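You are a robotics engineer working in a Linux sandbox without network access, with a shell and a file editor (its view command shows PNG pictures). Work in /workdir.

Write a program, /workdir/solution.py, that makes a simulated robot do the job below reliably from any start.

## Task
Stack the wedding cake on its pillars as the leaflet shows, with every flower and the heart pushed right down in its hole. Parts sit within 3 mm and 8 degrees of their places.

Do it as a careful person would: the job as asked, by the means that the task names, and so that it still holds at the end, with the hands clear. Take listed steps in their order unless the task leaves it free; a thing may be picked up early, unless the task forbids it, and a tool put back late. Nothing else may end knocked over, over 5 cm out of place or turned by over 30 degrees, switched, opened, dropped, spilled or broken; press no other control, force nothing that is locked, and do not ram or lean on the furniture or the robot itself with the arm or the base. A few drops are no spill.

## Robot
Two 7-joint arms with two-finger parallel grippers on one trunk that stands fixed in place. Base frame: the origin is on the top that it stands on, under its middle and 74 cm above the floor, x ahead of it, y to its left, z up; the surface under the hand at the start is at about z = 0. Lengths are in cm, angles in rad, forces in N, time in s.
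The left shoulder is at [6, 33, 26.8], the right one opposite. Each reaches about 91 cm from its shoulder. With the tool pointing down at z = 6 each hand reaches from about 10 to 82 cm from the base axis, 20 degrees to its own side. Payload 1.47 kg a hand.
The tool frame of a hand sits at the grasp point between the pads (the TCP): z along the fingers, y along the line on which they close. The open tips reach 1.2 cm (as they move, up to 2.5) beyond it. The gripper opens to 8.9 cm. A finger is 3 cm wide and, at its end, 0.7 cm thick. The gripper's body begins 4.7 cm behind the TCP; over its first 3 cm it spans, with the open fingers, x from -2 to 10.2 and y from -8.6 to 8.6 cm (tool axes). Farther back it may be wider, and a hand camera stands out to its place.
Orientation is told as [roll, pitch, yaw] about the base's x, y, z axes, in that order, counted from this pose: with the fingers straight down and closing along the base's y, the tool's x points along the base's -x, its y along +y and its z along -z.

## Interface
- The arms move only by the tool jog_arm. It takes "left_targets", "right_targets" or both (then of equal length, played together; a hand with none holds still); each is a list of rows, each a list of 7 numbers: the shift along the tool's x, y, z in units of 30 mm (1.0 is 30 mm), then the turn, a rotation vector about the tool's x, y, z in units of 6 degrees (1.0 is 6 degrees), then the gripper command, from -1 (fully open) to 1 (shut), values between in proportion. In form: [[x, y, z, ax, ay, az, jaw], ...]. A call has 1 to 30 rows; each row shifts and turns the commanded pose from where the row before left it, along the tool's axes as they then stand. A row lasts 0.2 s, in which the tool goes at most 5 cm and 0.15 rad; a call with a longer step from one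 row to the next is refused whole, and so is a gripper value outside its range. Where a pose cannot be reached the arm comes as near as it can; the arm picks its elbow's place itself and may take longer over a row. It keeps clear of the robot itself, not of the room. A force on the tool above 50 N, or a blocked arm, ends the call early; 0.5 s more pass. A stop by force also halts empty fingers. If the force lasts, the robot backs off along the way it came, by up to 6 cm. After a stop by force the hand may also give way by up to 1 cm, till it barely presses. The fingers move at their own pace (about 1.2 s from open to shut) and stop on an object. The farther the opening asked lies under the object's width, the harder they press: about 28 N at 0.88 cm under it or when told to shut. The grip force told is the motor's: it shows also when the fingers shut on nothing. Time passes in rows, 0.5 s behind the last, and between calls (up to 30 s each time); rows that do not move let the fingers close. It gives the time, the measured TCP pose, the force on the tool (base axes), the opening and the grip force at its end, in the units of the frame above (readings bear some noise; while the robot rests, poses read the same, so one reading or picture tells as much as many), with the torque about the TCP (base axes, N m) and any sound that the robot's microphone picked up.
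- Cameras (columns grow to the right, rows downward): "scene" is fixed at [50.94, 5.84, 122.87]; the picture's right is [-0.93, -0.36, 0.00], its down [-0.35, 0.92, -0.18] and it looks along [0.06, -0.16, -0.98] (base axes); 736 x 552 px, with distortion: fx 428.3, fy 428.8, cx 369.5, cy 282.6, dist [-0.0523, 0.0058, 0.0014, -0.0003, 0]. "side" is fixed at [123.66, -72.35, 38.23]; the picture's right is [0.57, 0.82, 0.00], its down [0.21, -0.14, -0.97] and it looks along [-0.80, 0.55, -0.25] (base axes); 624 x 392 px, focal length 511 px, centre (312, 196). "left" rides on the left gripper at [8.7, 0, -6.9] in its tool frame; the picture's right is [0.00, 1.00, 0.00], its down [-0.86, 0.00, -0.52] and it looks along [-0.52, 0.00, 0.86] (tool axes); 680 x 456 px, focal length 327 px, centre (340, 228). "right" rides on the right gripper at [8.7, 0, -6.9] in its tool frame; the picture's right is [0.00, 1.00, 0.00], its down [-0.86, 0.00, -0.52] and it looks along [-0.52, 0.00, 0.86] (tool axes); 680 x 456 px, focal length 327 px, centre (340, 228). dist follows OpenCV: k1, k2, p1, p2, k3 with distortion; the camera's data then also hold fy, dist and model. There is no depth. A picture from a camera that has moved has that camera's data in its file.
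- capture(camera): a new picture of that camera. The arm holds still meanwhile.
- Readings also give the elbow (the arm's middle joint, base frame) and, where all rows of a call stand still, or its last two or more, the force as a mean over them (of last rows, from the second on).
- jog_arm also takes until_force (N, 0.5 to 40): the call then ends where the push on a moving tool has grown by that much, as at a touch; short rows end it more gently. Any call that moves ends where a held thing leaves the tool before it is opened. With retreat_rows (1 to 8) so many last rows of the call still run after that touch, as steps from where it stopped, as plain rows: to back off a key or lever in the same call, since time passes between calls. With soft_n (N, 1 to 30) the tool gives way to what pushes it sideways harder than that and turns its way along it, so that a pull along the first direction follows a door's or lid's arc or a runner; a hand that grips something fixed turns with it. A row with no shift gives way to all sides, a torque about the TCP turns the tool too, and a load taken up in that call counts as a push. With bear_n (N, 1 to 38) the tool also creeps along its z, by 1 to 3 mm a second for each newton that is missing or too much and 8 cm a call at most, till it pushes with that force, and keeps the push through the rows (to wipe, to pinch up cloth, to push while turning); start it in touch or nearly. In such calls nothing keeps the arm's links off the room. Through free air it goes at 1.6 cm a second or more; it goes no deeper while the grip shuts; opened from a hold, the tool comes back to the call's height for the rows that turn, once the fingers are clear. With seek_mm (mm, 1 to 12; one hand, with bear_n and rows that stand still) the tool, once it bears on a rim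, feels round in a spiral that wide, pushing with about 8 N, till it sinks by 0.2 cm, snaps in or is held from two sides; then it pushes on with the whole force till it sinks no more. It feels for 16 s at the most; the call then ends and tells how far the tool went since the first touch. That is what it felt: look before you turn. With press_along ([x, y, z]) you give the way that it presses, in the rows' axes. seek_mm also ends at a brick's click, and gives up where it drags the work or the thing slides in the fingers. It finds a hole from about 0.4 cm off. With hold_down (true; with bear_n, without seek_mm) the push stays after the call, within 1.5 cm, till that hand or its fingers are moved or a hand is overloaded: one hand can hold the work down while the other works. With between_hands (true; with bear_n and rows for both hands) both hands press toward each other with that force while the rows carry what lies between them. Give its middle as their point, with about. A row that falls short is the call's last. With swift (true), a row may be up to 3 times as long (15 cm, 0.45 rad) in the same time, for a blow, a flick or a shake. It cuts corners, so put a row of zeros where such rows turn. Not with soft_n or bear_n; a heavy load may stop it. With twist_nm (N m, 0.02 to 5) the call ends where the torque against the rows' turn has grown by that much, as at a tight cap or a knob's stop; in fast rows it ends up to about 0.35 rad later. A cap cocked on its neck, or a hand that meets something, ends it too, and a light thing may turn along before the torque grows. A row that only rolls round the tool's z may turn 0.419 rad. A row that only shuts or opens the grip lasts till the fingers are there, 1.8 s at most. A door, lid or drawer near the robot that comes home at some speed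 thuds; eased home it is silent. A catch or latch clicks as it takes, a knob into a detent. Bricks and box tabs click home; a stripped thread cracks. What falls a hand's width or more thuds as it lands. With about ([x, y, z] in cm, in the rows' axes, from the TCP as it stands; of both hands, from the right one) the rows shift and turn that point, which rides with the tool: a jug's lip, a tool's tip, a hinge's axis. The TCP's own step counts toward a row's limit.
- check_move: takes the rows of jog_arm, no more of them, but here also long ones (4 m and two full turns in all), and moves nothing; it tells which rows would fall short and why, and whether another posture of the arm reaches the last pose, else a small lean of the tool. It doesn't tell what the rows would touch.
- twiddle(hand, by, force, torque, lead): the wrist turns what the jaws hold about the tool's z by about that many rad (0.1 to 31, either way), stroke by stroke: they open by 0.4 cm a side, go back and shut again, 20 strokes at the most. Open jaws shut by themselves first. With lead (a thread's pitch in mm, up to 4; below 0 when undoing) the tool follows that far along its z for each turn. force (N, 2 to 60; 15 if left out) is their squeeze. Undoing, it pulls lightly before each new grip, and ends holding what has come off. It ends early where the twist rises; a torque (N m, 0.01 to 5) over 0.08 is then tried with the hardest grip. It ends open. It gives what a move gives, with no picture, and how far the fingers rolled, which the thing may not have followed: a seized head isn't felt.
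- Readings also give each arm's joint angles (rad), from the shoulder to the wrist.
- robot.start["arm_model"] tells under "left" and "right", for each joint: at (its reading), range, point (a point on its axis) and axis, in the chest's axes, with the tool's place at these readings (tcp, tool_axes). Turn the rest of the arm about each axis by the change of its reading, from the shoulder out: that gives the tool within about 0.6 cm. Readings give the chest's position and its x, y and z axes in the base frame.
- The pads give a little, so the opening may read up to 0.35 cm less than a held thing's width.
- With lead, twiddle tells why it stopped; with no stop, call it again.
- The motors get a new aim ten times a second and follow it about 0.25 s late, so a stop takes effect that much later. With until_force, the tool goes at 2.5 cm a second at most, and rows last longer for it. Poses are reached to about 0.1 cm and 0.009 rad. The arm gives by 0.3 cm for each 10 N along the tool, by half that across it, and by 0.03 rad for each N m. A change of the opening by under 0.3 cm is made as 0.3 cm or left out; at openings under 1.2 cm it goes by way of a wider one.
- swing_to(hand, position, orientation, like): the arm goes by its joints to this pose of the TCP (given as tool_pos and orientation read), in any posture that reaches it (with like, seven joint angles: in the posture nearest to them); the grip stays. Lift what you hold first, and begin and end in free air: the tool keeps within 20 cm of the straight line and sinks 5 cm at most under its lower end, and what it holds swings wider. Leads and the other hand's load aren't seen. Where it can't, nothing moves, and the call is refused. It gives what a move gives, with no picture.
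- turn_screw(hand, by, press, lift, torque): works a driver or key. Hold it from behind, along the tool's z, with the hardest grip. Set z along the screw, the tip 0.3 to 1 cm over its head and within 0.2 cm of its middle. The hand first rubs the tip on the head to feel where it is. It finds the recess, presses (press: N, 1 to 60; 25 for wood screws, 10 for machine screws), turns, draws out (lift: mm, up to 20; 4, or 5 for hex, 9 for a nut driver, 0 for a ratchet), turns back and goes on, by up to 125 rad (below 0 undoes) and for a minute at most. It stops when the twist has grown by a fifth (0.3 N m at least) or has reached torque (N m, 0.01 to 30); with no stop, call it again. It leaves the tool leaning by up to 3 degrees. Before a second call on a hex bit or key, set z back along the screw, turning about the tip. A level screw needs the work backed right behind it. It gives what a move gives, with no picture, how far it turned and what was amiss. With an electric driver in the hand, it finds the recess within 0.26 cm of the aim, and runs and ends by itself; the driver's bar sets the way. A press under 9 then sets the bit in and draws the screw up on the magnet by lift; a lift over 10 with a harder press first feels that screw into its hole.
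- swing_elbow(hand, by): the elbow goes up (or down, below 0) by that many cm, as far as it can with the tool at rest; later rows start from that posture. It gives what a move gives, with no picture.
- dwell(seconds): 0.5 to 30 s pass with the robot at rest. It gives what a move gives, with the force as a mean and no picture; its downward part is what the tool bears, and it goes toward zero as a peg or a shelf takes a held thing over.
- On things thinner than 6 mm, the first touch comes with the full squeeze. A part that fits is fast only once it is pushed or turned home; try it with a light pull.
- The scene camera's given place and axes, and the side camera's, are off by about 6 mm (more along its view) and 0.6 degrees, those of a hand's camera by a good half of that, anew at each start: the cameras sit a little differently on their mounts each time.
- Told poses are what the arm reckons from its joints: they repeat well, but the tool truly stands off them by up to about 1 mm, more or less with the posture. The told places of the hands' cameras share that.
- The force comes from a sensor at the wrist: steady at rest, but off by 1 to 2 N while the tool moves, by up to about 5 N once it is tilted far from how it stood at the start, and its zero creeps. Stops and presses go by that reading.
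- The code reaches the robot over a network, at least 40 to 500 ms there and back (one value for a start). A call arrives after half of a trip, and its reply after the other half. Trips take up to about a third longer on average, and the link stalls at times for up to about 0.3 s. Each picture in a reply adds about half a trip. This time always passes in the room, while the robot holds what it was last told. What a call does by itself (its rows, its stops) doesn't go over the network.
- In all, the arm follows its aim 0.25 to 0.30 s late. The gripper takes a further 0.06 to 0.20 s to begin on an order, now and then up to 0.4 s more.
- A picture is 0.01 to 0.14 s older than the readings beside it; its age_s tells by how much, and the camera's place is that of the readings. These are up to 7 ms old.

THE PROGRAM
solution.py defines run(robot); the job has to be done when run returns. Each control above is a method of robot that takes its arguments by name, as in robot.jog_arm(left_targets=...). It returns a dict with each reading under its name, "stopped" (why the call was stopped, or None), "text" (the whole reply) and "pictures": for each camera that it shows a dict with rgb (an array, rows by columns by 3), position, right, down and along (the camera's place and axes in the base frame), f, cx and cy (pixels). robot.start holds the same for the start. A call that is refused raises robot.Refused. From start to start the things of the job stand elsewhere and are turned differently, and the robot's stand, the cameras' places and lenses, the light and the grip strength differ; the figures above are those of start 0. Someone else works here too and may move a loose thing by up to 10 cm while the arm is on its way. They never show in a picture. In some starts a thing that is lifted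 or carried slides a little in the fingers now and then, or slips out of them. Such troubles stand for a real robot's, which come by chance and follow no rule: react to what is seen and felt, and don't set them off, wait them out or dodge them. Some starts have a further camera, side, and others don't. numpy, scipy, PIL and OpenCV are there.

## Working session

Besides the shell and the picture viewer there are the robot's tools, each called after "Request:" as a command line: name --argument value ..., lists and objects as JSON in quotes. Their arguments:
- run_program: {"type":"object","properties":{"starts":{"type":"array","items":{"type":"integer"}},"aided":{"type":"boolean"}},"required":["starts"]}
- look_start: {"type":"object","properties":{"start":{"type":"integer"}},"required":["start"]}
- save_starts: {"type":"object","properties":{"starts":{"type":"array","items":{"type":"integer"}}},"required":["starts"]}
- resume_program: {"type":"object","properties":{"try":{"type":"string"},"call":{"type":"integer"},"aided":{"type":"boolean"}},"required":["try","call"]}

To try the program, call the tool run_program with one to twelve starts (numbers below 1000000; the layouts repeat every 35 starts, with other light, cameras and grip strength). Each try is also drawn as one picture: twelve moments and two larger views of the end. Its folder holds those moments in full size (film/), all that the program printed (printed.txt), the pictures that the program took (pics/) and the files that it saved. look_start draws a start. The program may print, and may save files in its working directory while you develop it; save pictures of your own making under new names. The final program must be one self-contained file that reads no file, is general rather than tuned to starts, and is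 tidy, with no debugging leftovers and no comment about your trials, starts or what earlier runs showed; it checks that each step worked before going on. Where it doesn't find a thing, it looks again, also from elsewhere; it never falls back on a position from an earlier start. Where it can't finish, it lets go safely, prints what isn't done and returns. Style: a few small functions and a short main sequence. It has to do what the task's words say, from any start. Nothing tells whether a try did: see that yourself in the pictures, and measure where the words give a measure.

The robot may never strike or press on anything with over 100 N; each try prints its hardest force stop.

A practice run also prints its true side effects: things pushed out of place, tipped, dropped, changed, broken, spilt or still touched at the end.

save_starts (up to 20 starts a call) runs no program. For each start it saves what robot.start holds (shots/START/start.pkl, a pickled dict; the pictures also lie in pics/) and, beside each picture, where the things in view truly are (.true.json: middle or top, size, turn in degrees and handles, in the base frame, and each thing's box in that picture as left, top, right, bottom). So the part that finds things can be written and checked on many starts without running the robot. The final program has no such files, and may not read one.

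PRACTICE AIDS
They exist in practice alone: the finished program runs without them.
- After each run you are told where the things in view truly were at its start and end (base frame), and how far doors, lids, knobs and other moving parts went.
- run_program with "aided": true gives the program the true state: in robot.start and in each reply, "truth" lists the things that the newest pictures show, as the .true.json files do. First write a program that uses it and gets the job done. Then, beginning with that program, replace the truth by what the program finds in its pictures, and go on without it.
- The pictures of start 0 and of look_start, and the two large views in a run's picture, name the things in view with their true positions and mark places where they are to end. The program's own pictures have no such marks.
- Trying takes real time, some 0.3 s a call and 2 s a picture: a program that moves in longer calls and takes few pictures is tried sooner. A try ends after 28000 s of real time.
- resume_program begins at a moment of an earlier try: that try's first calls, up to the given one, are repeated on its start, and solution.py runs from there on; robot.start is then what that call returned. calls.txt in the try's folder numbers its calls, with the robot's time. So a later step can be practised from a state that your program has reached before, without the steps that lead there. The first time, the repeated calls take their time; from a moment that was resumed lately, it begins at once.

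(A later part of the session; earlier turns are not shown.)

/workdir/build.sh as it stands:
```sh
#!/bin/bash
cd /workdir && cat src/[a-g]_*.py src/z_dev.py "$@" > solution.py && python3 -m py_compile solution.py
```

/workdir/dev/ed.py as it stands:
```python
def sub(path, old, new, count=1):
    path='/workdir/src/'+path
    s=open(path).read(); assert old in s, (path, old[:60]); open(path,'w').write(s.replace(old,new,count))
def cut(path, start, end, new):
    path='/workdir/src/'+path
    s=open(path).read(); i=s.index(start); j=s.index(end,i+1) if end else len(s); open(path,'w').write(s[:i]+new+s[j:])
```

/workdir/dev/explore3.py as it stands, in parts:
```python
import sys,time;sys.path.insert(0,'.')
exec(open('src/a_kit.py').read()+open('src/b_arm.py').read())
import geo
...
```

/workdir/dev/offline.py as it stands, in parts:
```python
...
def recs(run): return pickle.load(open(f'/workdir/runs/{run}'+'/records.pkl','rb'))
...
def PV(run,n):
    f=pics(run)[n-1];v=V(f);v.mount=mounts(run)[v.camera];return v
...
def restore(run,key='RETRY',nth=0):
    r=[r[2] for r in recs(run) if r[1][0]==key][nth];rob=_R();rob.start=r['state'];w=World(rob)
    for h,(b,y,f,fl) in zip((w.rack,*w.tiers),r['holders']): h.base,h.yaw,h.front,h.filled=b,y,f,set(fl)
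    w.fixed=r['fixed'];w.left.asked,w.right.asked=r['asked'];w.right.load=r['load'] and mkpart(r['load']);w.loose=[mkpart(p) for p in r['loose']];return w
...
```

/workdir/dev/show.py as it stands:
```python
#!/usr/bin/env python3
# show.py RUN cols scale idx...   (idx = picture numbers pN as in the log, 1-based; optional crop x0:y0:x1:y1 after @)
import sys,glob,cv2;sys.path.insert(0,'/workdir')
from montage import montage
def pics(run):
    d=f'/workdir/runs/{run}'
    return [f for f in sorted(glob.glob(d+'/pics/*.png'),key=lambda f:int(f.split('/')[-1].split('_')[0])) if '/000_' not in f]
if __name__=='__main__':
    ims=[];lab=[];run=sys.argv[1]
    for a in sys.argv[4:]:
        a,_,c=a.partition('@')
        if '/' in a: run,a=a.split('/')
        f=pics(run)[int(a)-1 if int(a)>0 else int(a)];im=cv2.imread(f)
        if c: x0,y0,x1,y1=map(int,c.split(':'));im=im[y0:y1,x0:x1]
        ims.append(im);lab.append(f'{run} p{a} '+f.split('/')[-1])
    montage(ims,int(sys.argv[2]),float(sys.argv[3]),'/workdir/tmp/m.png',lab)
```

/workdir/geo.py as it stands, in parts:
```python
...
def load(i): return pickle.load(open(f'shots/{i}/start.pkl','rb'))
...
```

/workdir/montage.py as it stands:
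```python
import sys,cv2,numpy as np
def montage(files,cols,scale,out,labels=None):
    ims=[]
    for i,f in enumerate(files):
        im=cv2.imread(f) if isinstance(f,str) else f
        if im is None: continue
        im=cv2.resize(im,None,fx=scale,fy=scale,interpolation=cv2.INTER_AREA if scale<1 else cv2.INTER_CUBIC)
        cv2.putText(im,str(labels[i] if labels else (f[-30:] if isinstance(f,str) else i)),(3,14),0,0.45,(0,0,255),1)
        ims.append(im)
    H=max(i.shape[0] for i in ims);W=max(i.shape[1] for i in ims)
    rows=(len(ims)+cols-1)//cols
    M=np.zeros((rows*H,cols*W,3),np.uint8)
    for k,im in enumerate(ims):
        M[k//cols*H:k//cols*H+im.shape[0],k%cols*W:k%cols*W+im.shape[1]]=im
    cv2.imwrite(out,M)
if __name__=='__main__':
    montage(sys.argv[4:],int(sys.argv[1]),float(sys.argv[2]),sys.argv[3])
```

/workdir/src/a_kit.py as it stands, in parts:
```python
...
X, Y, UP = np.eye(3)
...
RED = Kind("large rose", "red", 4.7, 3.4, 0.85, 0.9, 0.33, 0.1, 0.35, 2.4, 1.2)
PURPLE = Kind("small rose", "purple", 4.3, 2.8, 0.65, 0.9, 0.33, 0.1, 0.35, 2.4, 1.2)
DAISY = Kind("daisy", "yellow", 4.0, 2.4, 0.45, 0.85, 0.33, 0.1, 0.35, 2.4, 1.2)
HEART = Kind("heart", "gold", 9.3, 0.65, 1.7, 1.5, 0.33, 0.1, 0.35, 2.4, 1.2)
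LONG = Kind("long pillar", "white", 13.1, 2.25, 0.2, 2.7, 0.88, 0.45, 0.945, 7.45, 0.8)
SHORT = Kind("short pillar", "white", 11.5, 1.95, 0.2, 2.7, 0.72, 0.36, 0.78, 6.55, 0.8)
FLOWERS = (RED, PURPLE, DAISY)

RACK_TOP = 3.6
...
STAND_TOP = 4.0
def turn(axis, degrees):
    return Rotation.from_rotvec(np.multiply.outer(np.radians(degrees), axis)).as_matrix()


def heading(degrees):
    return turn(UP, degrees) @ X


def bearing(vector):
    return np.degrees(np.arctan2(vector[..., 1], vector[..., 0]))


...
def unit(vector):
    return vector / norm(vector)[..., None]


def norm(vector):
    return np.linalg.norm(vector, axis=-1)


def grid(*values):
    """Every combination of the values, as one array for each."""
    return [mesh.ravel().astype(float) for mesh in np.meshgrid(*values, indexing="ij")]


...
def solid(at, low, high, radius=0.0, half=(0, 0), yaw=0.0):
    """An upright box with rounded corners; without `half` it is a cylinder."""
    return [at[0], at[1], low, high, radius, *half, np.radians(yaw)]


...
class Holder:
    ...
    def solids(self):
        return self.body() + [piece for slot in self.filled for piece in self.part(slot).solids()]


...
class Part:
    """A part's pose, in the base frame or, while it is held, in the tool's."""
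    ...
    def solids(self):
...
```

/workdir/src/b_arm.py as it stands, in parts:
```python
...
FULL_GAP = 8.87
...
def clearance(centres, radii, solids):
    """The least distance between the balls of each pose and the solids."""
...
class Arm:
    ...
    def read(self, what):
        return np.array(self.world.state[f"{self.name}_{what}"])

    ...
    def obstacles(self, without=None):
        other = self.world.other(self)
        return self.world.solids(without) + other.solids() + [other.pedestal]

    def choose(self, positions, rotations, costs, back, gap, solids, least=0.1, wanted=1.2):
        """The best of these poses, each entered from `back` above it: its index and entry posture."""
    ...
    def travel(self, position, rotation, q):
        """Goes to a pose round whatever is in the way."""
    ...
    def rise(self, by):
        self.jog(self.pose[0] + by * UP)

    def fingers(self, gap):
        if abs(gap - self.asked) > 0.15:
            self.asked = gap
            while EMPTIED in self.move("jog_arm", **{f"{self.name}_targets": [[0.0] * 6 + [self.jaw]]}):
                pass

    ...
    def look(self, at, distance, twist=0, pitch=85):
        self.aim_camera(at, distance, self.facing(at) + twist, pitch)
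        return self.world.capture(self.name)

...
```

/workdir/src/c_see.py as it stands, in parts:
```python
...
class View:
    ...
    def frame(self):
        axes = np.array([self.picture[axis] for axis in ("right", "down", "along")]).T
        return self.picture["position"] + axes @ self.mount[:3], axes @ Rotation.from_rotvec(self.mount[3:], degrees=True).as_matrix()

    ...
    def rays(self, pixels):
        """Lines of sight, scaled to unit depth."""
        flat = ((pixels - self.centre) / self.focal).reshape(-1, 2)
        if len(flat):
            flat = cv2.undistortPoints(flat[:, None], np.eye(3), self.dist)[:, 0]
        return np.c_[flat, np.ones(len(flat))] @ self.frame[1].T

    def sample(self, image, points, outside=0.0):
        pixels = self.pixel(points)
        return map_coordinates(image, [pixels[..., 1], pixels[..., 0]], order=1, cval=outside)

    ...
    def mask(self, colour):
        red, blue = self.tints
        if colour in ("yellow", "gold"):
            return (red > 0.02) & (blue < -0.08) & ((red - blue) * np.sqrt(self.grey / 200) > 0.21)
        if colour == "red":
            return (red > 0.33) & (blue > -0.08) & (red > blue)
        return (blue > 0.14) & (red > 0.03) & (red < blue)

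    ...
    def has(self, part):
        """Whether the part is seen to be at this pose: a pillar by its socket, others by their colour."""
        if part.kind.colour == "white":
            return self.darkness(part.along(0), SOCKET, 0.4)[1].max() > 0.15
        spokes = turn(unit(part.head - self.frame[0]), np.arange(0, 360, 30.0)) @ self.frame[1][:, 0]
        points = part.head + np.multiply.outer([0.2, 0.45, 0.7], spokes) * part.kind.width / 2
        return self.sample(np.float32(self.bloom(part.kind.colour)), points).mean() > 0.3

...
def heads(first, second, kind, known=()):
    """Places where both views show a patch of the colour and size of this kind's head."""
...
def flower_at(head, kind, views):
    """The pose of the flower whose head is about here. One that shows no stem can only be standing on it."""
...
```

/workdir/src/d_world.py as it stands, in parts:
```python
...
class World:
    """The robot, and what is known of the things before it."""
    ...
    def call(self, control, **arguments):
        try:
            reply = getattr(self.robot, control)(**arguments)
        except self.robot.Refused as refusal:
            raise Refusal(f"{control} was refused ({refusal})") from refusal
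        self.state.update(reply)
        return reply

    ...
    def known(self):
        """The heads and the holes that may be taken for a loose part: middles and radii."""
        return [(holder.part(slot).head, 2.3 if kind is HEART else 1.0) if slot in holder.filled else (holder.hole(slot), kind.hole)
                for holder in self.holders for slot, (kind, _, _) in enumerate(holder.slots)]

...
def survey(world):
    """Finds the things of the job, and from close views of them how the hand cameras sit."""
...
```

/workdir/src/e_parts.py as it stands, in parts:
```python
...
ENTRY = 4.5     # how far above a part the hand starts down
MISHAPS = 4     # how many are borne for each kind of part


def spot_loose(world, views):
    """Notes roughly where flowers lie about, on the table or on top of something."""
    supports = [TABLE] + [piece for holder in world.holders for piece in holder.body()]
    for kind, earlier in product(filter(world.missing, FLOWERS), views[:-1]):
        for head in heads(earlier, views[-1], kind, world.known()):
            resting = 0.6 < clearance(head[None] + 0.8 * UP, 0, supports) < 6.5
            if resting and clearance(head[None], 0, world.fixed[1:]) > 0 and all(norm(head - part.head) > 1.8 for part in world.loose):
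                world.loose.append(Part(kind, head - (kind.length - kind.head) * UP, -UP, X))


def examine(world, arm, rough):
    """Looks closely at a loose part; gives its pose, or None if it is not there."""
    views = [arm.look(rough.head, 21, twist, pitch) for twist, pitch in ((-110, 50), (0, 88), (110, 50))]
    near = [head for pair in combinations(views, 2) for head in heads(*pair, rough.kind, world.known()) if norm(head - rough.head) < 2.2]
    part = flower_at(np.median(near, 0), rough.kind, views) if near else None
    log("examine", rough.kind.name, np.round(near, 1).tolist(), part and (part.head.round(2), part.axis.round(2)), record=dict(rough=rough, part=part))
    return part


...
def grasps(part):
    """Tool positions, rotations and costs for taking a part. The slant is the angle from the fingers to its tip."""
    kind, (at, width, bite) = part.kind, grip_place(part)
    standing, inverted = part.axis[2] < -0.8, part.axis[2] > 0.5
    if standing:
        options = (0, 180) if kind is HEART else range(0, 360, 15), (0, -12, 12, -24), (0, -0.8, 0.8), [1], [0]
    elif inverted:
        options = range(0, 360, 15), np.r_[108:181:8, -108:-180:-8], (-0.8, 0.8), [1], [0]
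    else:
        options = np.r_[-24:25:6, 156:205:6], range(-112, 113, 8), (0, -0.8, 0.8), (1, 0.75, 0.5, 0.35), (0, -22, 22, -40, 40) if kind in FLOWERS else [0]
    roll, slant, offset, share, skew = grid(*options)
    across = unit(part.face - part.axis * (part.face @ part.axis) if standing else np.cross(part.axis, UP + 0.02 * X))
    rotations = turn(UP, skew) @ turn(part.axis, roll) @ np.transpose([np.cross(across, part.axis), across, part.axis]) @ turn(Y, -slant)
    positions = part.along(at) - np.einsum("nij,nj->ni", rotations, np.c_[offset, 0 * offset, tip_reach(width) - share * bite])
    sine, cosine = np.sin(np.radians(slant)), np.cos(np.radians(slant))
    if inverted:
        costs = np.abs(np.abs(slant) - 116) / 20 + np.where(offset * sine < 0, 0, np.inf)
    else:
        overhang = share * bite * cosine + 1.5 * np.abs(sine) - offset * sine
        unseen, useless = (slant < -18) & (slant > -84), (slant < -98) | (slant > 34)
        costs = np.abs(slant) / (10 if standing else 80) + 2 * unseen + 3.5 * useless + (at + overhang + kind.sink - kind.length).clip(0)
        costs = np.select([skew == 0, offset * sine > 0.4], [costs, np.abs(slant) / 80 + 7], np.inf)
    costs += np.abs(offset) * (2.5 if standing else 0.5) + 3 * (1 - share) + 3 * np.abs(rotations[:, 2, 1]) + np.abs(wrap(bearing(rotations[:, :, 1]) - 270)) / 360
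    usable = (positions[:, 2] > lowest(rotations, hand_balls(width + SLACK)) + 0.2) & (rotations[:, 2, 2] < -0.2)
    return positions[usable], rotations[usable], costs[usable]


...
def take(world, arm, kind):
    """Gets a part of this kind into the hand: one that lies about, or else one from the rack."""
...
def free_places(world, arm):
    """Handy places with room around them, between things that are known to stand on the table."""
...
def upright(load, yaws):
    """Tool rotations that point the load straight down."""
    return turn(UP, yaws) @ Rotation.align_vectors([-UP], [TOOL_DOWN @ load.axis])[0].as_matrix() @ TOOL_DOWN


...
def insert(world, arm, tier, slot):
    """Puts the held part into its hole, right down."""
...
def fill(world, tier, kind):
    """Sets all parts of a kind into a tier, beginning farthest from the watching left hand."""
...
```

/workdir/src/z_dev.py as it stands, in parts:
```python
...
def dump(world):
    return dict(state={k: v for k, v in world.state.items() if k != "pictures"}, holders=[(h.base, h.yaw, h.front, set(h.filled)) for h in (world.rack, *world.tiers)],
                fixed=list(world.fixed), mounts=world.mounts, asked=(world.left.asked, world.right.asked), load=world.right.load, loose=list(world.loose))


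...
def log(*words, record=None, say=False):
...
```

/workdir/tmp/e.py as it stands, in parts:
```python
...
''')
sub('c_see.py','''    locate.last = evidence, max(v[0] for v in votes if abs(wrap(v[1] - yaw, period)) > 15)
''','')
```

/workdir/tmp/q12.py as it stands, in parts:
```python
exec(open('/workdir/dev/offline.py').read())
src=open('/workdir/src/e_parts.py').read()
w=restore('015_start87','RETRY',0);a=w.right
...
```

View /workdir/tmp/m.png

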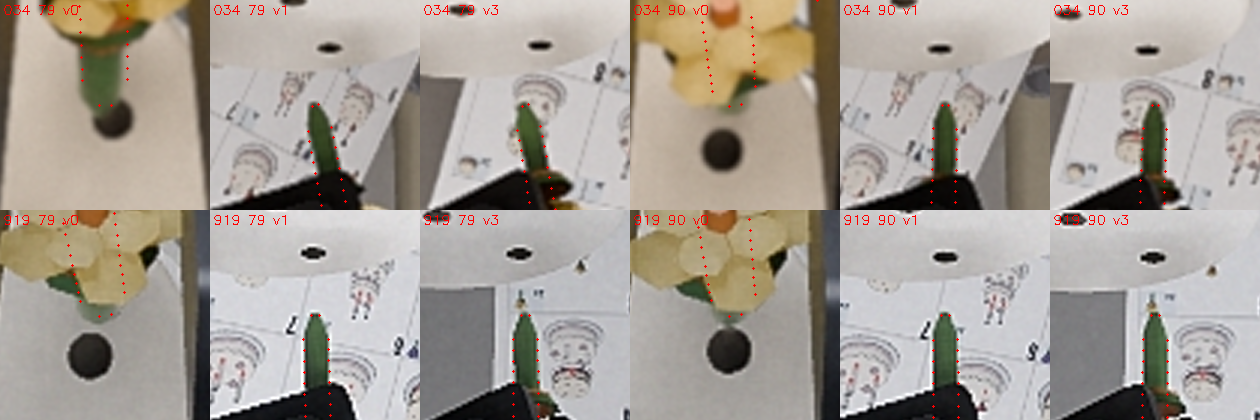

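```bash
cd /workdir && C=@220:110:460:340; python3 dev/show.py 023_start715436 7 0.75 101$C 023_start294007/90$C 023_start851768/92$C 023_start412241/104$C 023_start792919/134$C 023_start966172/97$C 023_start849617/93$C; cp tmp/m.png tmp/m2.png; python3 dev/show.py 022_start12 3 1.4 21@190:80:490:330 22@170:170:470:420 23@190:80:490:330 022_start13/21@190:80:490:330 22@170:130:470:380 23@190:80:490:330
```

```text
(no output)
```

View /workdir/tmp/m2.png

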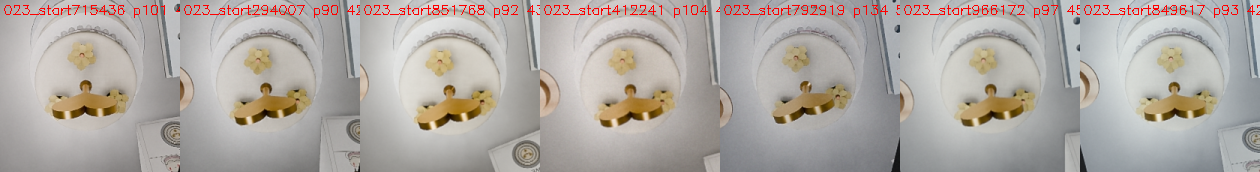

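View /workdir/tmp/m.png

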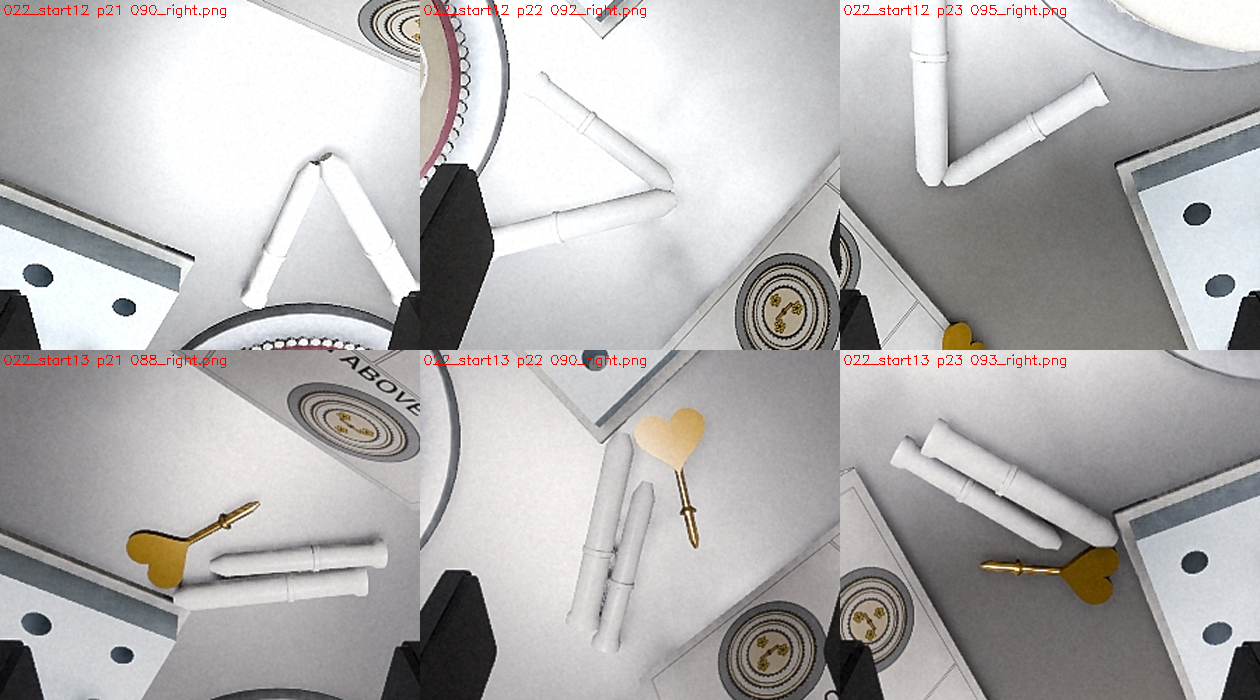

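```bash
cd /workdir && cat > tmp/rod.py <<'EOF'
exec(open('/workdir/dev/offline.py').read())
def rod_score(view, kind, tips, axes):
    """How steadily the brightness steps across the sides and ends of a pillar or the heart's stem, for each of many poses."""
    up = np.linspace(0, 5.3 if kind is HEART else kind.length, 24)[:, None]
    radii = np.interp(up, [0, 2.2 * kind.shank, kind.length - 1, kind.length], [kind.tip, kind.shank, kind.shank, kind.width / 2])
    side, axes = unit(np.cross(axes, tips - view.frame[0]))[:, None], axes[:, None]
    middles, logs = tips[:, None] - up * axes, np.log(view.grey + 10)
    edges = [(middles + radii * side, side), (middles - radii * side, -side), (middles[:, :1], axes), (middles[:, -1:], -axes)]
    steps = [view.sample(logs, points - 0.15 * outward) - view.sample(logs, points + 0.15 * outward) for points, outward in edges]
    one, other, tip, top = (np.abs((np.sign(step) * np.abs(step).clip(0, 0.2) ** 0.5).mean(1)) for step in steps)
    return np.sqrt(one * other) + 0.3 * np.sqrt(tip * top if kind is not HEART else tip * view.sample(np.float32(view.mask("gold")), tips - 7.6 * axes[:, 0]))

def rod_on_table(kind, views, solids):
    view=views[-1]
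    ends = view.rays(cv2.createLineSegmentDetector(quant=1.0).detect(np.uint8(view.grey))[0].reshape(-1, 2))
    ends = (view.frame[0] + ends * (kind.shank - view.frame[0][2]) / ends[:, 2:]).reshape(-1, 2, 3)
    middles, spans = ends.mean(1), ends[:, 1] - ends[:, 0]
    sights = middles[:, None] + unit(view.frame[0] - middles)[:, None] * np.arange(0, 30, 1.5)[:, None]
    lines = np.flatnonzero((norm(spans) > 1.5) & (norm(spans) < kind.length) & (clearance(sights, 0, solids) > 1))
    line, way, aside, along = grid(lines, (-1, 1), (-kind.shank, kind.shank), np.arange(0, kind.length, 0.2))
    axes = unit(spans)[line.astype(int)] * way[:, None]
    tips = middles[line.astype(int)] + axes * along[:, None] + np.cross(axes, UP) * aside[:, None]
    scores = np.array([rod_score(one, kind, tips, axes) for one in views])
    return np.c_[tips,axes], np.sqrt(np.sort(scores,0)[-2]*np.median(scores,0))
for run in ('022_start12','022_start13','022_start14'):
    w=restore(run,'end')
    T=[r[2] for r in recs(run) if r[1][0]=='truth']
    for ns in ((16,17,18),(16,17,18,19),(21,22,23)):
      views=[PV(run,n) for n in ns]
      for kind in (LONG,SHORT,HEART):
        t=time.time();poses,s=rod_on_table(kind,views,w.solids()[1:]);out=[]
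        for _ in range(3):
            b=s.argmax();mid=poses[b,:3]-poses[b,3:]*kind.length/2
            out.append((round(s[b],2),mid[:2].round(1).tolist(),round(bearing(poses[b,3:]))));s[norm(poses[:,:3]-poses[:,3:]*kind.length/2-mid)<3]=0
        print(run[-2:],ns[-1],kind.name[:5],out)
    print([(t['name'][:5],np.round(t['centre'],1).tolist(),t['yaw']) for t in T[-5] if 'pillar' in t['name'] and t['centre'][2]<3])
EOF
python3 tmp/rod.py
```

```text
12 18 long  [(0.29, [42.1, -27.2], 55), (0.28, [35.3, -26.9], -75), (0.24, [31.4, 11.1], 100)]
12 18 short [(0.31, [42.4, -26.6], 55), (0.27, [35.3, -27.9], -75), (0.23, [31.3, 10.5], -80)]
12 18 heart [(0.32, [40.3, -31.3], 56), (0.31, [43.6, -26.3], -126), (0.3, [33.7, -1.2], -19)]
12 19 long  [(0.25, [35.2, -26.9], -75), (0.23, [42.0, -27.0], 51), (0.2, [44.3, -24.6], 55)]
12 19 short [(0.3, [41.4, -28.5], -125), (0.25, [31.6, 4.4], -120), (0.24, [35.4, -27.8], -75)]
12 19 heart [(0.3, [36.5, -28.9], 105), (0.29, [41.0, -29.6], 53), (0.28, [37.4, -32.0], 105)]
12 23 long  [(0.44, [35.4, -27.1], -75), (0.31, [41.3, -28.1], 54), (0.25, [34.5, -23.7], -74)]
12 23 short [(0.33, [41.3, -28.5], -126), (0.33, [35.4, -27.0], -75), (0.24, [43.2, -25.9], -126)]
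12 23 heart [(0.33, [39.4, -31.9], 54), (0.33, [36.0, -25.4], 105), (0.32, [41.6, -28.9], -126)]
[('long ', [35.5, -26.8, 1.0], -165.0), ('short', [41.4, -28.2, 0.9], -35.0)]
13 18 long  [(0.33, [44.0, -28.5], -11), (0.3, [40.9, -28.0], 169), (0.23, [37.8, -29.3], -12)]
13 18 short [(0.34, [43.1, -28.6], -11), (0.32, [40.2, -28.0], -11), (0.25, [46.1, -29.1], 171)]
13 18 heart [(0.41, [45.6, -33.2], -163), (0.4, [40.3, -29.2], 169), (0.38, [36.2, -28.4], -11)]
13 19 long  [(0.31, [44.0, -28.6], -11), (0.31, [40.2, -27.9], 169), (0.24, [37.5, -29.2], 168)]
13 19 short [(0.4, [43.0, -28.6], -11), (0.31, [39.4, -28.0], 169), (0.28, [46.2, -29.2], -11)]
13 19 heart [(0.44, [45.6, -33.0], -162), (0.38, [31.9, 4.5], 83), (0.37, [32.4, 8.8], -97)]
13 23 long  [(0.41, [40.4, -29.7], 170), (0.33, [43.5, -28.5], -10), (0.27, [37.9, -27.5], 170)]
13 23 short [(0.4, [39.7, -29.9], -12), (0.35, [43.8, -30.8], -12), (0.32, [42.1, -27.4], -9)]
13 23 heart [(0.59, [45.5, -33.3], -162), (0.4, [44.8, -30.3], 168), (0.37, [41.9, -34.4], 18)]
[('long ', [42.1, -28.3, 1.0], 79.0), ('short', [39.7, -29.9, 0.8], 75.0)]
14 18 long  [(0.23, [37.7, -35.9], 107), (0.17, [57.1, 8.8], 135), (0.17, [30.9, 6.4], -88)]
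14 18 short [(0.23, [37.1, -31.3], 109), (0.22, [37.1, -35.7], 109), (0.18, [39.4, -37.9], 109)]
14 18 heart [(0.38, [37.9, -34.2], 112), (0.36, [36.3, -30.4], -68), (0.26, [31.7, 1.5], -26)]
14 19 long  [(0.21, [31.9, 6.0], 88), (0.19, [29.5, 3.0], -110), (0.19, [32.0, 9.0], 88)]
14 19 short [(0.29, [36.9, -34.7], 108), (0.23, [36.7, -31.5], -68), (0.22, [31.4, 3.7], -110)]
14 19 heart [(0.31, [29.9, 3.1], 70), (0.31, [31.1, 6.6], -110), (0.3, [34.3, -30.3], 81)]
14 23 long  [(0.26, [34.6, -27.8], 81), (0.25, [34.0, -31.4], 81), (0.21, [36.9, -23.1], 86)]
14 23 short [(0.31, [36.5, -33.5], 107), (0.29, [33.8, -30.4], 77), (0.25, [34.8, -26.4], 77)]
14 23 heart [(0.39, [33.9, -31.8], 77), (0.35, [33.2, -34.9], 77), (0.29, [37.5, -32.1], -70)]
[('long ', [37.5, -35.3, 1.1], 20.0), ('short', [33.7, -30.7, 0.8], -13.0)]
```

```bash
cd /workdir && python3 - <<'EOF'
import sys; sys.path.insert(0,'dev')
from ed import sub,cut
open('src/c_see.py','a').write('''def rod_score(view, kind, tips, axes):
    """How steadily the brightness steps across the sides and ends of a pillar or the heart's stem, for each of many poses."""
    up = np.linspace(0, kind.length - 4 * (kind is HEART), 24)[:, None]
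    radii = np.interp(up, [0, 2.2 * kind.shank, kind.length - 1, kind.length], [kind.tip, kind.shank, kind.shank, kind.width / 2])
    side, ahead, logs = unit(np.cross(axes, tips - view.frame[0]))[:, None], axes[:, None], np.log(view.grey + 10)
    middles = tips[:, None] - up * ahead
    edges = (middles + radii * side, side), (middles - radii * side, -side), (middles[:, :1], ahead), (middles[:, -1:], -ahead)
    steps = [view.sample(logs, points - 0.15 * outward) - view.sample(logs, points + 0.15 * outward) for points, outward in edges]
    one, other, tip, top = (np.abs((np.sign(step) * np.abs(step).clip(0, 0.2) ** 0.5).mean(1)) for step in steps)
    if kind is HEART:
        return (np.sqrt(one * other) + 0.3 * tip) * view.sample(np.float32(view.mask(kind.colour)), tips - (kind.length - kind.head) * axes)
    return np.sqrt(one * other) + 0.3 * np.sqrt(tip * top)


def rod_on_table(kind, views, solids, least):
    """The pillar or heart on the open table that has a side on a straight edge of the last view and fits all views best."""
    origin, lines = views[-1].frame[0], cv2.createLineSegmentDetector(quant=1.0).detect(np.uint8(views[-1].grey))[0]
    rays = views[-1].rays(lines.reshape(-1, 2))
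    ends = (origin + rays * (kind.shank - origin[2]) / rays[:, 2:]).reshape(-1, 2, 3)
    middles, spans = ends.mean(1), ends[:, 1] - ends[:, 0]
    in_sight = clearance(middles[:, None] + unit(origin - middles)[:, None] * np.arange(0, 30, 1.5)[:, None], 0, solids) > 1
    lines = np.flatnonzero(in_sight & (norm(spans) > 1.5) & (norm(spans) < kind.length))
    if not len(lines):
        return None
    line, way, aside, along = np.array(grid(lines, (-1, 1), (-kind.shank, kind.shank), np.arange(0, kind.length, 0.2)))[..., None]
    axes = unit(spans)[line[:, 0].astype(int)] * way
    tips = middles[line[:, 0].astype(int)] + axes * along + np.cross(axes, UP) * aside
    scores = np.sort([rod_score(view, kind, tips, axes) for view in views], 0)
    scores = np.sqrt(scores[-2] * np.median(scores, 0))
    log("  rod", kind.name, scores.max().round(2), tips[scores.argmax()].round(1), axes[scores.argmax()].round(2))
    return Part(kind, tips[scores.argmax()], axes[scores.argmax()], UP) if scores.max() > least else None


''')
sub('c_see.py','''        """Whether the part is seen to be at this pose: a pillar by its socket, others by their colour."""
        if part.kind.colour == "white":
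''','''        """Whether the part is seen to be at this pose: a pillar by its outline or socket, others by their colour."""
        if part.kind in PILLARS and part.axis[2] > -0.8:
            return rod_score(self, part.kind, part.tip + np.outer([-0.2, 0, 0.2], np.cross(part.axis, UP)), np.tile(part.axis, (3, 1))).max() > 0.1
        if part.kind in PILLARS:
''')
sub('a_kit.py','FLOWERS = (RED, PURPLE, DAISY)\n','FLOWERS, PILLARS = (RED, PURPLE, DAISY), (LONG, SHORT)\n')
sub('e_parts.py','''def spot_loose(world, views):
    """Notes roughly where flowers lie about, on the table or on top of something."""
''','''def spot_rod(world, kind, views, least, without=None):
    stands = [solid(tier.base, 0, STAND_TOP, tier.radius) for tier in world.tiers]
    return rod_on_table(kind, views, world.solids(without)[1:] + stands, least)


def spot_loose(world, views):
    """Notes roughly where parts lie about: on the table or, for flowers, also on top of something."""
    for kind in filter(world.missing, (*PILLARS, HEART)):
        if len(views) > 1 and (part := spot_rod(world, kind, views, 0.2)):
            world.loose.append(part)
''')
cut('e_parts.py','''    views = [arm.look(rough.head, 21''','''    log("examine"''','''    kind, sights = rough.kind, ((-110, 50), (0, 88), (110, 50))
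    if kind in FLOWERS:
        views = [arm.look(rough.head, 21, *sight) for sight in sights]
        near = [head for pair in combinations(views, 2) for head in heads(*pair, kind, world.known()) if norm(head - rough.head) < 2.2]
        part = flower_at(np.median(near, 0), kind, views) if near else None
    else:
        views = [arm.look(rough.along(kind.length / 2), 27, *sight) for sight in sights]
        part = spot_rod(world, kind, views, 0.26, rough) or spot_rod(world, kind, views[::-1], 0.26, rough)
''')
sub('e_parts.py','log("examine", rough.kind.name, np.round(near, 1).tolist(), part','log("examine", kind.name, part')
EOF
tail -c 300 src/c_see.py | cat -A | tail -4; grep -n "white" src/*.py; cat > tmp/drop.py <<'EOF'


def _job(robot):
    w = World(robot)
    bottom, arm = w.tiers[0], w.right
    survey(w)
    rng = np.random.default_rng(int(abs(bottom.base[0]) * 1000))
    bottom.slots[0] = (HEART, *bottom.slots[0][1:])
    bottom.slots[4] = (SHORT, *bottom.slots[4][1:])
    bottom.slots[5] = (PURPLE, *bottom.slots[5][1:])
    for kind in (LONG, HEART, SHORT):
        take(w, arm, kind)
        place = free_places(w, arm)[0] + [*rng.normal(0, 1.5, 2), 0]
        lean = bearing(bottom.base - place) + 90 + rng.uniform(-10, 70)
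        rotations = turn(heading(lean), 12) @ upright(arm.load, np.arange(0, 360, 30.0))
        positions = place + rng.uniform(1, 4) * UP - rotations @ arm.load.tip
        best, q = arm.choose(positions, rotations, np.zeros(len(positions)), 0, arm.gap + 2, arm.obstacles())
        arm.travel(positions[best], rotations[best], q)
        arm.load = None
        arm.fingers(FULL_GAP)
        w.call("dwell", seconds=3)
        arm.rise(10)
        log("dropped", kind.name, place.round(1))
        try:
            fill(w, bottom, kind)
            log("filled", kind.name, say=True)
        except Trouble as trouble:
            log("GAVE UP", kind.name, trouble, say=True)
            break
    log("end", record=dump(w))
EOF
sed -i 's/^MISHAPS = 4 /MISHAPS = 4 /' src/e_parts.py; echo "MISHAPS = 1" >> tmp/drop.py; ./build.sh tmp/drop.py; python3 - <<'EOF'
exec(open('/workdir/dev/offline.py').read())
for run in ('022_start12','022_start13'):
    w=restore(run,'end');views=[PV(run,n) for n in (21,22,23)]
    for k in (LONG,SHORT,HEART):
        p=spot_rod(w,k,views,.26);print(run,k.name,p and (p.along(k.length/2).round(1),round(bearing(p.axis)),[v.has(p) for v in views],len(grasps(p)[0])))
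EOF
```

```text
    log("  rod", kind.name, scores.max().round(2), tips[scores.argmax()].round(1), axes[scores.argmax()].round(2))$
    return Part(kind, tips[scores.argmax()], axes[scores.argmax()], UP) if scores.max() > least else None$
$
$
src/a_kit.py:52:LONG = Kind("long pillar", "white", 13.1, 2.25, 0.2, 2.7, 0.88, 0.45, 0.945, 7.45, 0.8)
src/a_kit.py:53:SHORT = Kind("short pillar", "white", 11.5, 1.95, 0.2, 2.7, 0.72, 0.36, 0.78, 6.55, 0.8)
022_start12 long pillar (array([ 35.4, -27.1,   0.9]), -75, [True, True, True], 117)
022_start12 short pillar (array([ 41.3, -28.5,   0.7]), -126, [True, True, True], 34)
022_start12 heart None
022_start13 long pillar (array([ 40.4, -29.7,   0.9]), 170, [True, True, True], 124)
022_start13 short pillar (array([ 39.7, -29.9,   0.7]), -12, [True, True, True], 42)
022_start13 heart (array([ 45.5, -33.3,   0.3]), -162, [True, True, True], 0)
```

```bash
cd /workdir && python3 - <<'EOF'
import sys; sys.path.insert(0,'dev')
from ed import sub,cut
sub('e_parts.py','''        options = np.r_[-24:25:6, 156:205:6], range(-112, 113, 8), (0, -0.8, 0.8), (1, 0.75, 0.5, 0.35), (0, -22, 22, -40, 40) if kind in FLOWERS else [0]
''','''        shares, skews = ((1, 0.75, 0.5, 0.35), (0, -22, 22, -40, 40)) if kind in FLOWERS else ((0.7, 0.5, 0.3, 0.1), [0])
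        options = np.r_[-24:25:6, 156:205:6], np.r_[-112:113:8, -90, 90], (0, -0.8, 0.8), shares, skews
''')
EOF
./build.sh tmp/drop.py; python3 - <<'EOF'
exec(open('/workdir/dev/offline.py').read())
for run in ('022_start12','022_start13'):
    w=restore(run,'end');views=[PV(run,n) for n in (21,22,23)]
    for k in (LONG,SHORT,HEART):
        p=spot_rod(w,k,views,.26)
        if p:
            P,R,c=grasps(p);b=c.argmin();print(run,k.name,len(P),c[b].round(2),(p.axis@R[b]).round(2),P[b].round(2))
EOF
```

```text
022_start12 long pillar 380 2.35 [-1.    0.    0.03] [ 34.22 -22.82   2.78]
022_start12 short pillar 194 2.8 [-1.   -0.    0.03] [ 43.51 -25.62   2.79]
022_start13 long pillar 392 2.04 [-1.    0.    0.03] [ 44.78 -30.44   2.78]
022_start13 short pillar 203 3.08 [-1.   -0.    0.03] [ 36.18 -29.17   2.79]
022_start13 heart 6 3.89 [-1.  0.  0.] [ 45.22 -33.36   2.72]
```

Request:
run_program --starts '[12,13,23,34]' --aided true

```text
start 12: the program ran to its end; ended at 134 s after 72 calls; force stops 0; side effects: none; picture: runs/024_start12/film.png
truly, at the start (base frame, cm): bottom cake tier middle [44.9, -9.1, 4.4], turned 139.0 degrees; large sugar rose middle [69.4, -36.6, 3.6], turned 135.0 degrees; large sugar rose middle [65.2, -32.4, 3.6], turned 135.0 degrees; large sugar rose middle [61.0, -28.1, 3.6], turned 135.0 degrees; long cake pillar middle [65.5, -40.6, 7.4], turned 135.0 degrees; long cake pillar middle [61.2, -36.3, 7.4], turned 135.0 degrees; long cake pillar middle [57.0, -32.1, 7.4], turned 135.0 degrees; middle cake tier middle [22.0, 6.6, 7.0], turned 140.0 degrees; small sugar rose middle [73.4, -32.7, 3.4], turned 135.0 degrees; small sugar rose middle [69.2, -28.4, 3.4], turned 135.0 degrees; small sugar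 rose middle [64.9, -24.2, 3.4], turned 135.0 degrees; short cake pillar middle [60.7, -19.9, 6.6], turned 135.0 degrees; short cake pillar middle [56.7, -23.9, 6.6], turned 135.0 degrees; short cake pillar middle [52.7, -27.9, 6.6], turned 135.0 degrees; top cake tier middle [22.5, 26.9, 6.7], turned 140.0 degrees; yellow sugar daisy middle [77.4, -28.7, 3.2], turned 135.0 degrees
truly, at the end (base frame, cm): bottom cake tier middle [44.9, -9.1, 4.4], turned 139.0 degrees; large sugar rose middle [69.4, -36.6, 3.6], turned 135.0 degrees; large sugar rose middle [65.2, -32.4, 3.6], turned 135.0 degrees; large sugar rose middle [61.0, -28.1, 3.6], turned 135.0 degrees; long cake pillar middle [65.5, -40.6, 7.4], turned 135.0 degrees; long cake pillar middle [61.2, -36.3, 7.4], turned 135.0 degrees; long cake pillar middle [36.1, -35.5, 1.0], turned 74.0 degrees; middle cake tier middle [22.0, 6.6, 7.0], turned 140.0 degrees; small sugar rose middle [73.4, -32.7, 3.4], turned 135.0 degrees; small sugar rose middle [69.2, -28.4, 3.4], turned 135.0 degrees; small sugar rose middle [64.9, -24.2, 3.4], turned 135.0 degrees; short cake pillar middle [60.7, -19.9, 6.6], turned 135.0 degrees; short cake pillar middle [56.7, -23.9, 6.6], turned 135.0 degrees; short cake pillar middle [52.7, -27.9, 6.6], turned 135.0 degrees; top cake tier middle [22.5, 26.9, 6.7], turned 140.0 degrees; yellow sugar daisy middle [77.4, -28.7, 3.2], turned 135.0 degrees
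[54|p20|103s|5m] RETRY Trouble('the fingers did not get hold of a long pillar')
[72|p26|134s|6m] RETRY Trouble('the fingers did not get hold of a long pillar')
[72|p26|134s|6m] GAVE UP long pillar the fingers did not get hold of a long pillar

start 13: the program ran to its end; ended at 127 s after 77 calls; force stops 0; side effects: wc long2 is still touched; picture: runs/024_start13/film.png
truly, at the start (base frame, cm): bottom cake tier middle [47.8, -5.7, 4.4], turned 131.0 degrees; large sugar rose middle [69.4, -36.6, 3.6], turned 135.0 degrees; large sugar rose middle [65.2, -32.4, 3.6], turned 135.0 degrees; large sugar rose middle [61.0, -28.1, 3.6], turned 135.0 degrees; long cake pillar middle [65.5, -40.6, 7.4], turned 135.0 degrees; long cake pillar middle [61.2, -36.3, 7.4], turned 135.0 degrees; long cake pillar middle [57.0, -32.1, 7.4], turned 135.0 degrees; middle cake tier middle [23.3, 7.3, 7.0], turned 134.0 degrees; small sugar rose middle [73.4, -32.7, 3.4], turned 135.0 degrees; small sugar rose middle [69.2, -28.4, 3.4], turned 135.0 degrees; small sugar rose middle [64.9, -24.2, 3.4], turned 135.0 degrees; short cake pillar middle [60.7, -19.9, 6.6], turned 135.0 degrees; short cake pillar middle [56.7, -23.9, 6.6], turned 135.0 degrees; short cake pillar middle [52.7, -27.9, 6.6], turned 135.0 degrees; top cake tier middle [26.1, 27.4, 6.7], turned 134.0 degrees; yellow sugar daisy middle [77.4, -28.7, 3.2], turned 135.0 degrees
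truly, at the end (base frame, cm): bottom cake tier middle [47.8, -5.7, 4.4], turned 131.0 degrees; large sugar rose middle [69.4, -36.6, 3.6], turned 135.0 degrees; large sugar rose middle [65.2, -32.4, 3.6], turned 135.0 degrees; large sugar rose middle [61.0, -28.1, 3.6], turned 135.0 degrees; long cake pillar middle [65.5, -40.6, 7.4], turned 135.0 degrees; long cake pillar middle [61.2, -36.3, 7.4], turned 135.0 degrees; long cake pillar middle [40.1, -34.7, 6.3], turned -102.0 degrees; middle cake tier middle [23.3, 7.3, 7.0], turned 134.0 degrees; small sugar rose middle [73.4, -32.7, 3.4], turned 135.0 degrees; small sugar rose middle [69.2, -28.4, 3.4], turned 135.0 degrees; small sugar rose middle [64.9, -24.2, 3.4], turned 135.0 degrees; short cake pillar middle [60.7, -19.9, 6.6], turned 135.0 degrees; short cake pillar middle [56.7, -23.9, 6.6], turned 135.0 degrees; short cake pillar middle [52.7, -27.9, 6.6], turned 135.0 degrees; top cake tier middle [26.1, 27.4, 6.7], turned 134.0 degrees; yellow sugar daisy middle [77.4, -28.7, 3.2], turned 135.0 degrees
[54|p19|89s|4m] RETRY Trouble('the right hand has no room or reach there')
[77|p25|127s|6m] RETRY Trouble('the right hand has no room or reach there')
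[77|p25|127s|6m] GAVE UP long pillar the right hand has no room or reach there

start 23: the program ran to its end; ended at 128 s after 76 calls; force stops 0; side effects: wc long2 is still touched; picture: runs/024_start23/film.png
truly, at the start (base frame, cm): bottom cake tier middle [46.6, -5.2, 4.4], turned 49.0 degrees; large sugar rose middle [69.4, -36.6, 3.6], turned 135.0 degrees; large sugar rose middle [65.2, -32.4, 3.6], turned 135.0 degrees; large sugar rose middle [61.0, -28.1, 3.6], turned 135.0 degrees; long cake pillar middle [65.5, -40.6, 7.4], turned 135.0 degrees; long cake pillar middle [61.2, -36.3, 7.4], turned 135.0 degrees; long cake pillar middle [57.0, -32.1, 7.4], turned 135.0 degrees; middle cake tier middle [21.7, 8.1, 7.0], turned 135.0 degrees; small sugar rose middle [73.4, -32.7, 3.4], turned 135.0 degrees; small sugar rose middle [69.2, -28.4, 3.4], turned 135.0 degrees; small sugar rose middle [64.9, -24.2, 3.4], turned 135.0 degrees; short cake pillar middle [60.7, -19.9, 6.6], turned 135.0 degrees; short cake pillar middle [56.7, -23.9, 6.6], turned 135.0 degrees; short cake pillar middle [52.7, -27.9, 6.6], turned 135.0 degrees; top cake tier middle [24.3, 28.3, 6.7], turned 135.0 degrees; yellow sugar daisy middle [77.4, -28.7, 3.2], turned 135.0 degrees
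truly, at the end (base frame, cm): bottom cake tier middle [46.6, -5.2, 4.4], turned 49.0 degrees; large sugar rose middle [69.4, -36.6, 3.6], turned 135.0 degrees; large sugar rose middle [65.2, -32.4, 3.6], turned 135.0 degrees; large sugar rose middle [61.0, -28.1, 3.6], turned 135.0 degrees; long cake pillar middle [65.5, -40.6, 7.4], turned 135.0 degrees; long cake pillar middle [61.2, -36.3, 7.4], turned 135.0 degrees; long cake pillar middle [41.8, -38.3, 6.4], turned 84.0 degrees; middle cake tier middle [21.7, 8.1, 7.0], turned 135.0 degrees; small sugar rose middle [73.4, -32.7, 3.4], turned 135.0 degrees; small sugar rose middle [69.2, -28.4, 3.4], turned 135.0 degrees; small sugar rose middle [64.9, -24.2, 3.4], turned 135.0 degrees; short cake pillar middle [60.7, -19.9, 6.6], turned 135.0 degrees; short cake pillar middle [56.7, -23.9, 6.6], turned 135.0 degrees; short cake pillar middle [52.8, -27.6, 6.6], turned 134.0 degrees; top cake tier middle [24.3, 28.3, 6.7], turned 135.0 degrees; yellow sugar daisy middle [77.4, -28.7, 3.2], turned 135.0 degrees
[53|p19|88s|4m] RETRY Trouble('the right hand has no room or reach there')
[76|p25|128s|6m] RETRY Trouble('the right hand has no room or reach there')
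[76|p25|128s|6m] GAVE UP long pillar the right hand has no room or reach there

start 34: the program ran to its end; ended at 128 s after 76 calls; force stops 0; side effects: wc long2 is still touched; picture: runs/024_start34/film.png
truly, at the start (base frame, cm): bottom cake tier middle [47.2, -7.6, 4.4], turned 132.0 degrees; large sugar rose middle [69.4, -36.6, 3.6], turned 135.0 degrees; large sugar rose middle [65.2, -32.4, 3.6], turned 135.0 degrees; large sugar rose middle [61.0, -28.1, 3.6], turned 135.0 degrees; long cake pillar middle [65.5, -40.6, 7.4], turned 135.0 degrees; long cake pillar middle [61.2, -36.3, 7.4], turned 135.0 degrees; long cake pillar middle [57.0, -32.1, 7.4], turned 135.0 degrees; middle cake tier middle [23.5, 7.3, 7.0], turned 141.0 degrees; small sugar rose middle [73.4, -32.7, 3.4], turned 135.0 degrees; small sugar rose middle [69.2, -28.4, 3.4], turned 135.0 degrees; small sugar rose middle [64.9, -24.2, 3.4], turned 135.0 degrees; short cake pillar middle [60.7, -19.9, 6.6], turned 135.0 degrees; short cake pillar middle [56.7, -23.9, 6.6], turned 135.0 degrees; short cake pillar middle [52.7, -27.9, 6.6], turned 135.0 degrees; top cake tier middle [24.0, 27.6, 6.7], turned 141.0 degrees; yellow sugar daisy middle [77.4, -28.7, 3.2], turned 135.0 degrees
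truly, at the end (base frame, cm): bottom cake tier middle [47.2, -7.6, 4.4], turned 132.0 degrees; large sugar rose middle [69.4, -36.6, 3.6], turned 135.0 degrees; large sugar rose middle [65.2, -32.4, 3.6], turned 135.0 degrees; large sugar rose middle [61.0, -28.1, 3.6], turned 135.0 degrees; long cake pillar middle [65.5, -40.6, 7.4], turned 135.0 degrees; long cake pillar middle [61.2, -36.3, 7.4], turned 135.0 degrees; long cake pillar middle [42.3, -37.9, 6.4], turned 89.0 degrees; middle cake tier middle [23.5, 7.3, 7.0], turned 141.0 degrees; small sugar rose middle [73.4, -32.7, 3.4], turned 135.0 degrees; small sugar rose middle [69.2, -28.4, 3.4], turned 135.0 degrees; small sugar rose middle [64.9, -24.2, 3.4], turned 135.0 degrees; short cake pillar middle [60.7, -19.9, 6.6], turned 135.0 degrees; short cake pillar middle [56.7, -23.9, 6.6], turned 135.0 degrees; short cake pillar middle [52.7, -27.9, 6.6], turned 135.0 degrees; top cake tier middle [24.0, 27.6, 6.7], turned 141.0 degrees; yellow sugar daisy middle [77.4, -28.7, 3.2], turned 135.0 degrees
[53|p19|90s|4m] RETRY Trouble('the right hand has no room or reach there')
[76|p25|128s|7m] RETRY Trouble('the right hand has no room or reach there')
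[76|p25|128s|7m] GAVE UP long pillar the right hand has no room or reach there
```

```bash
cd /workdir && for r in 12 13 34; do sed -n '/dropped/,$p' runs/024_start$r/log.txt | sed 's/array(//g; s/|[0-9]*m\]/]/' | cut -c1-140 | head -13; done; python3 dev/show.py 024_start12 4 0.46 17 18 19 20 024_start13/16 17 18 19 024_start34/16 17 18 19
```

```text
[35|p13|67s] dropped long pillar [ 44.8 -37.8   0. ]
[37|p14|69s] spotted
[39|p15|72s]   rod long pillar 0.19 [ 54.2 -51.9   0.9] [-0.87 -0.49 -0.  ]
[39|p15|72s] spotted
[41|p16|75s]   rod long pillar 0.23 [33.7 -2.2  0.9] [ 0.15 -0.99  0.  ]
[41|p16|75s] spotted ('white', 32.0, 11.0, 1.0)
[47|p19|86s]   rod long pillar 0.26 [53.5 20.5  0.9] [ 0.7  -0.72 -0.  ]
[47|p19|86s]   rod long pillar 0.33 [42.9 29.2  0.9] [-0.69  0.73 -0.  ]
[47|p19|86s] examine long pillar ([51.76, 19.82,  0.88]), [-0.69,  0.73, -0.  ]))
[50|p20|95s] before pick long pillar seen True cost 2.17 axis [-1.    0.    0.03] z [-0.03  0.02 -1.  ]
[52|p20|99s]   gripped 0.6 0.0 [-0.3  0.1  0.2]
[54|p20|103s] RETRY Trouble('the fingers did not get hold of a long pillar')
[59|p22|110s] stock [0, 2, 3, 4, 5, 6, 7, 8, 9, 10, 11, 12, 13, 14, 15] [] [ 65.  -28.4] [44.8 -9.2]
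[37|p13|64s] dropped long pillar [ 44.8 -34.3   0. ]
[39|p14|66s] spotted
[41|p15|68s]   rod long pillar 0.26 [ 40.8 -33.8   0.9] [ 0.28 -0.96  0.  ]
[41|p15|68s]   rod short pillar 0.2 [ 58.3 -51.5   0.7] [ 0.97 -0.23  0.  ]
[41|p15|68s] spotted ('white', 37.0, -21.0, 1.0) ('white', 47.0, -49.0, 1.0)
[47|p18|77s]   rod long pillar 0.45 [ 40.1 -33.5   0.9] [ 0.28 -0.96  0.  ]
[47|p18|77s] examine long pillar ([ 36.43, -21.1 ,   0.88]), [ 0.28, -0.96,  0.  ]))
[50|p19|81s] before pick long pillar seen True cost 2.35 axis [-1.    0.    0.03] z [-0.01 -0.04 -1.  ]
[52|p19|85s]   gripped 2.08 27.1 [-0.3  0.1  0.1]
[54|p19|89s] RETRY Trouble('the right hand has no room or reach there')
[57|p19|97s] laid down [ 46.1 -35.7   2.3] [-0.99 -0.01 -0.11] tilt -4.0 drop 0.15
[65|p21|106s] stock [0, 2, 3, 4, 5, 6, 7, 8, 9, 10, 11, 12, 13, 14, 15] [] [ 65.3 -28.2] [47.9 -5.6]
[71|p24|116s]   rod long pillar 0.29 [ 33.8 -33.2   0.9] [-0.97  0.24 -0.  ]
[36|p13|64s] dropped long pillar [ 46.9 -39.6   0. ]
[38|p14|66s] spotted
[40|p15|69s]   rod long pillar 0.31 [ 41.8 -36.    0.9] [ 0.15 -0.99  0.  ]
[40|p15|69s] spotted ('white', 40.0, -23.0, 1.0)
[46|p18|78s]   rod long pillar 0.38 [ 42.2 -37.4   0.9] [ 0.13 -0.99 -0.  ]
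[46|p18|78s] examine long pillar ([ 40.54, -24.62,   0.88]), [ 0.13, -0.99, -0.  ]))
[49|p19|82s] before pick long pillar seen True cost 2.76 axis [-1. -0.  0.] z [-0.02 -0.   -1.  ]
[51|p19|86s]   gripped 1.86 27.9 [ 0.  -0.2  0.5]
[53|p19|90s] RETRY Trouble('the right hand has no room or reach there')
[56|p19|97s] laid down [ 49.1 -37.6   2. ] [-1.    0.   -0.07] tilt -4.0 drop 0.15
[64|p21|107s] stock [0, 2, 3, 4, 5, 6, 7, 8, 9, 10, 11, 12, 13, 14, 15] [] [ 65.1 -28.3] [47.3 -7.6]
[70|p24|118s]   rod long pillar 0.28 [ 36.2 -38.    0.9] [-1.    0.01  0.  ]
[70|p24|118s] examine long pillar ([ 49.14, -38.11,   0.88]), [-1.  ,  0.01,  0.  ]))
```

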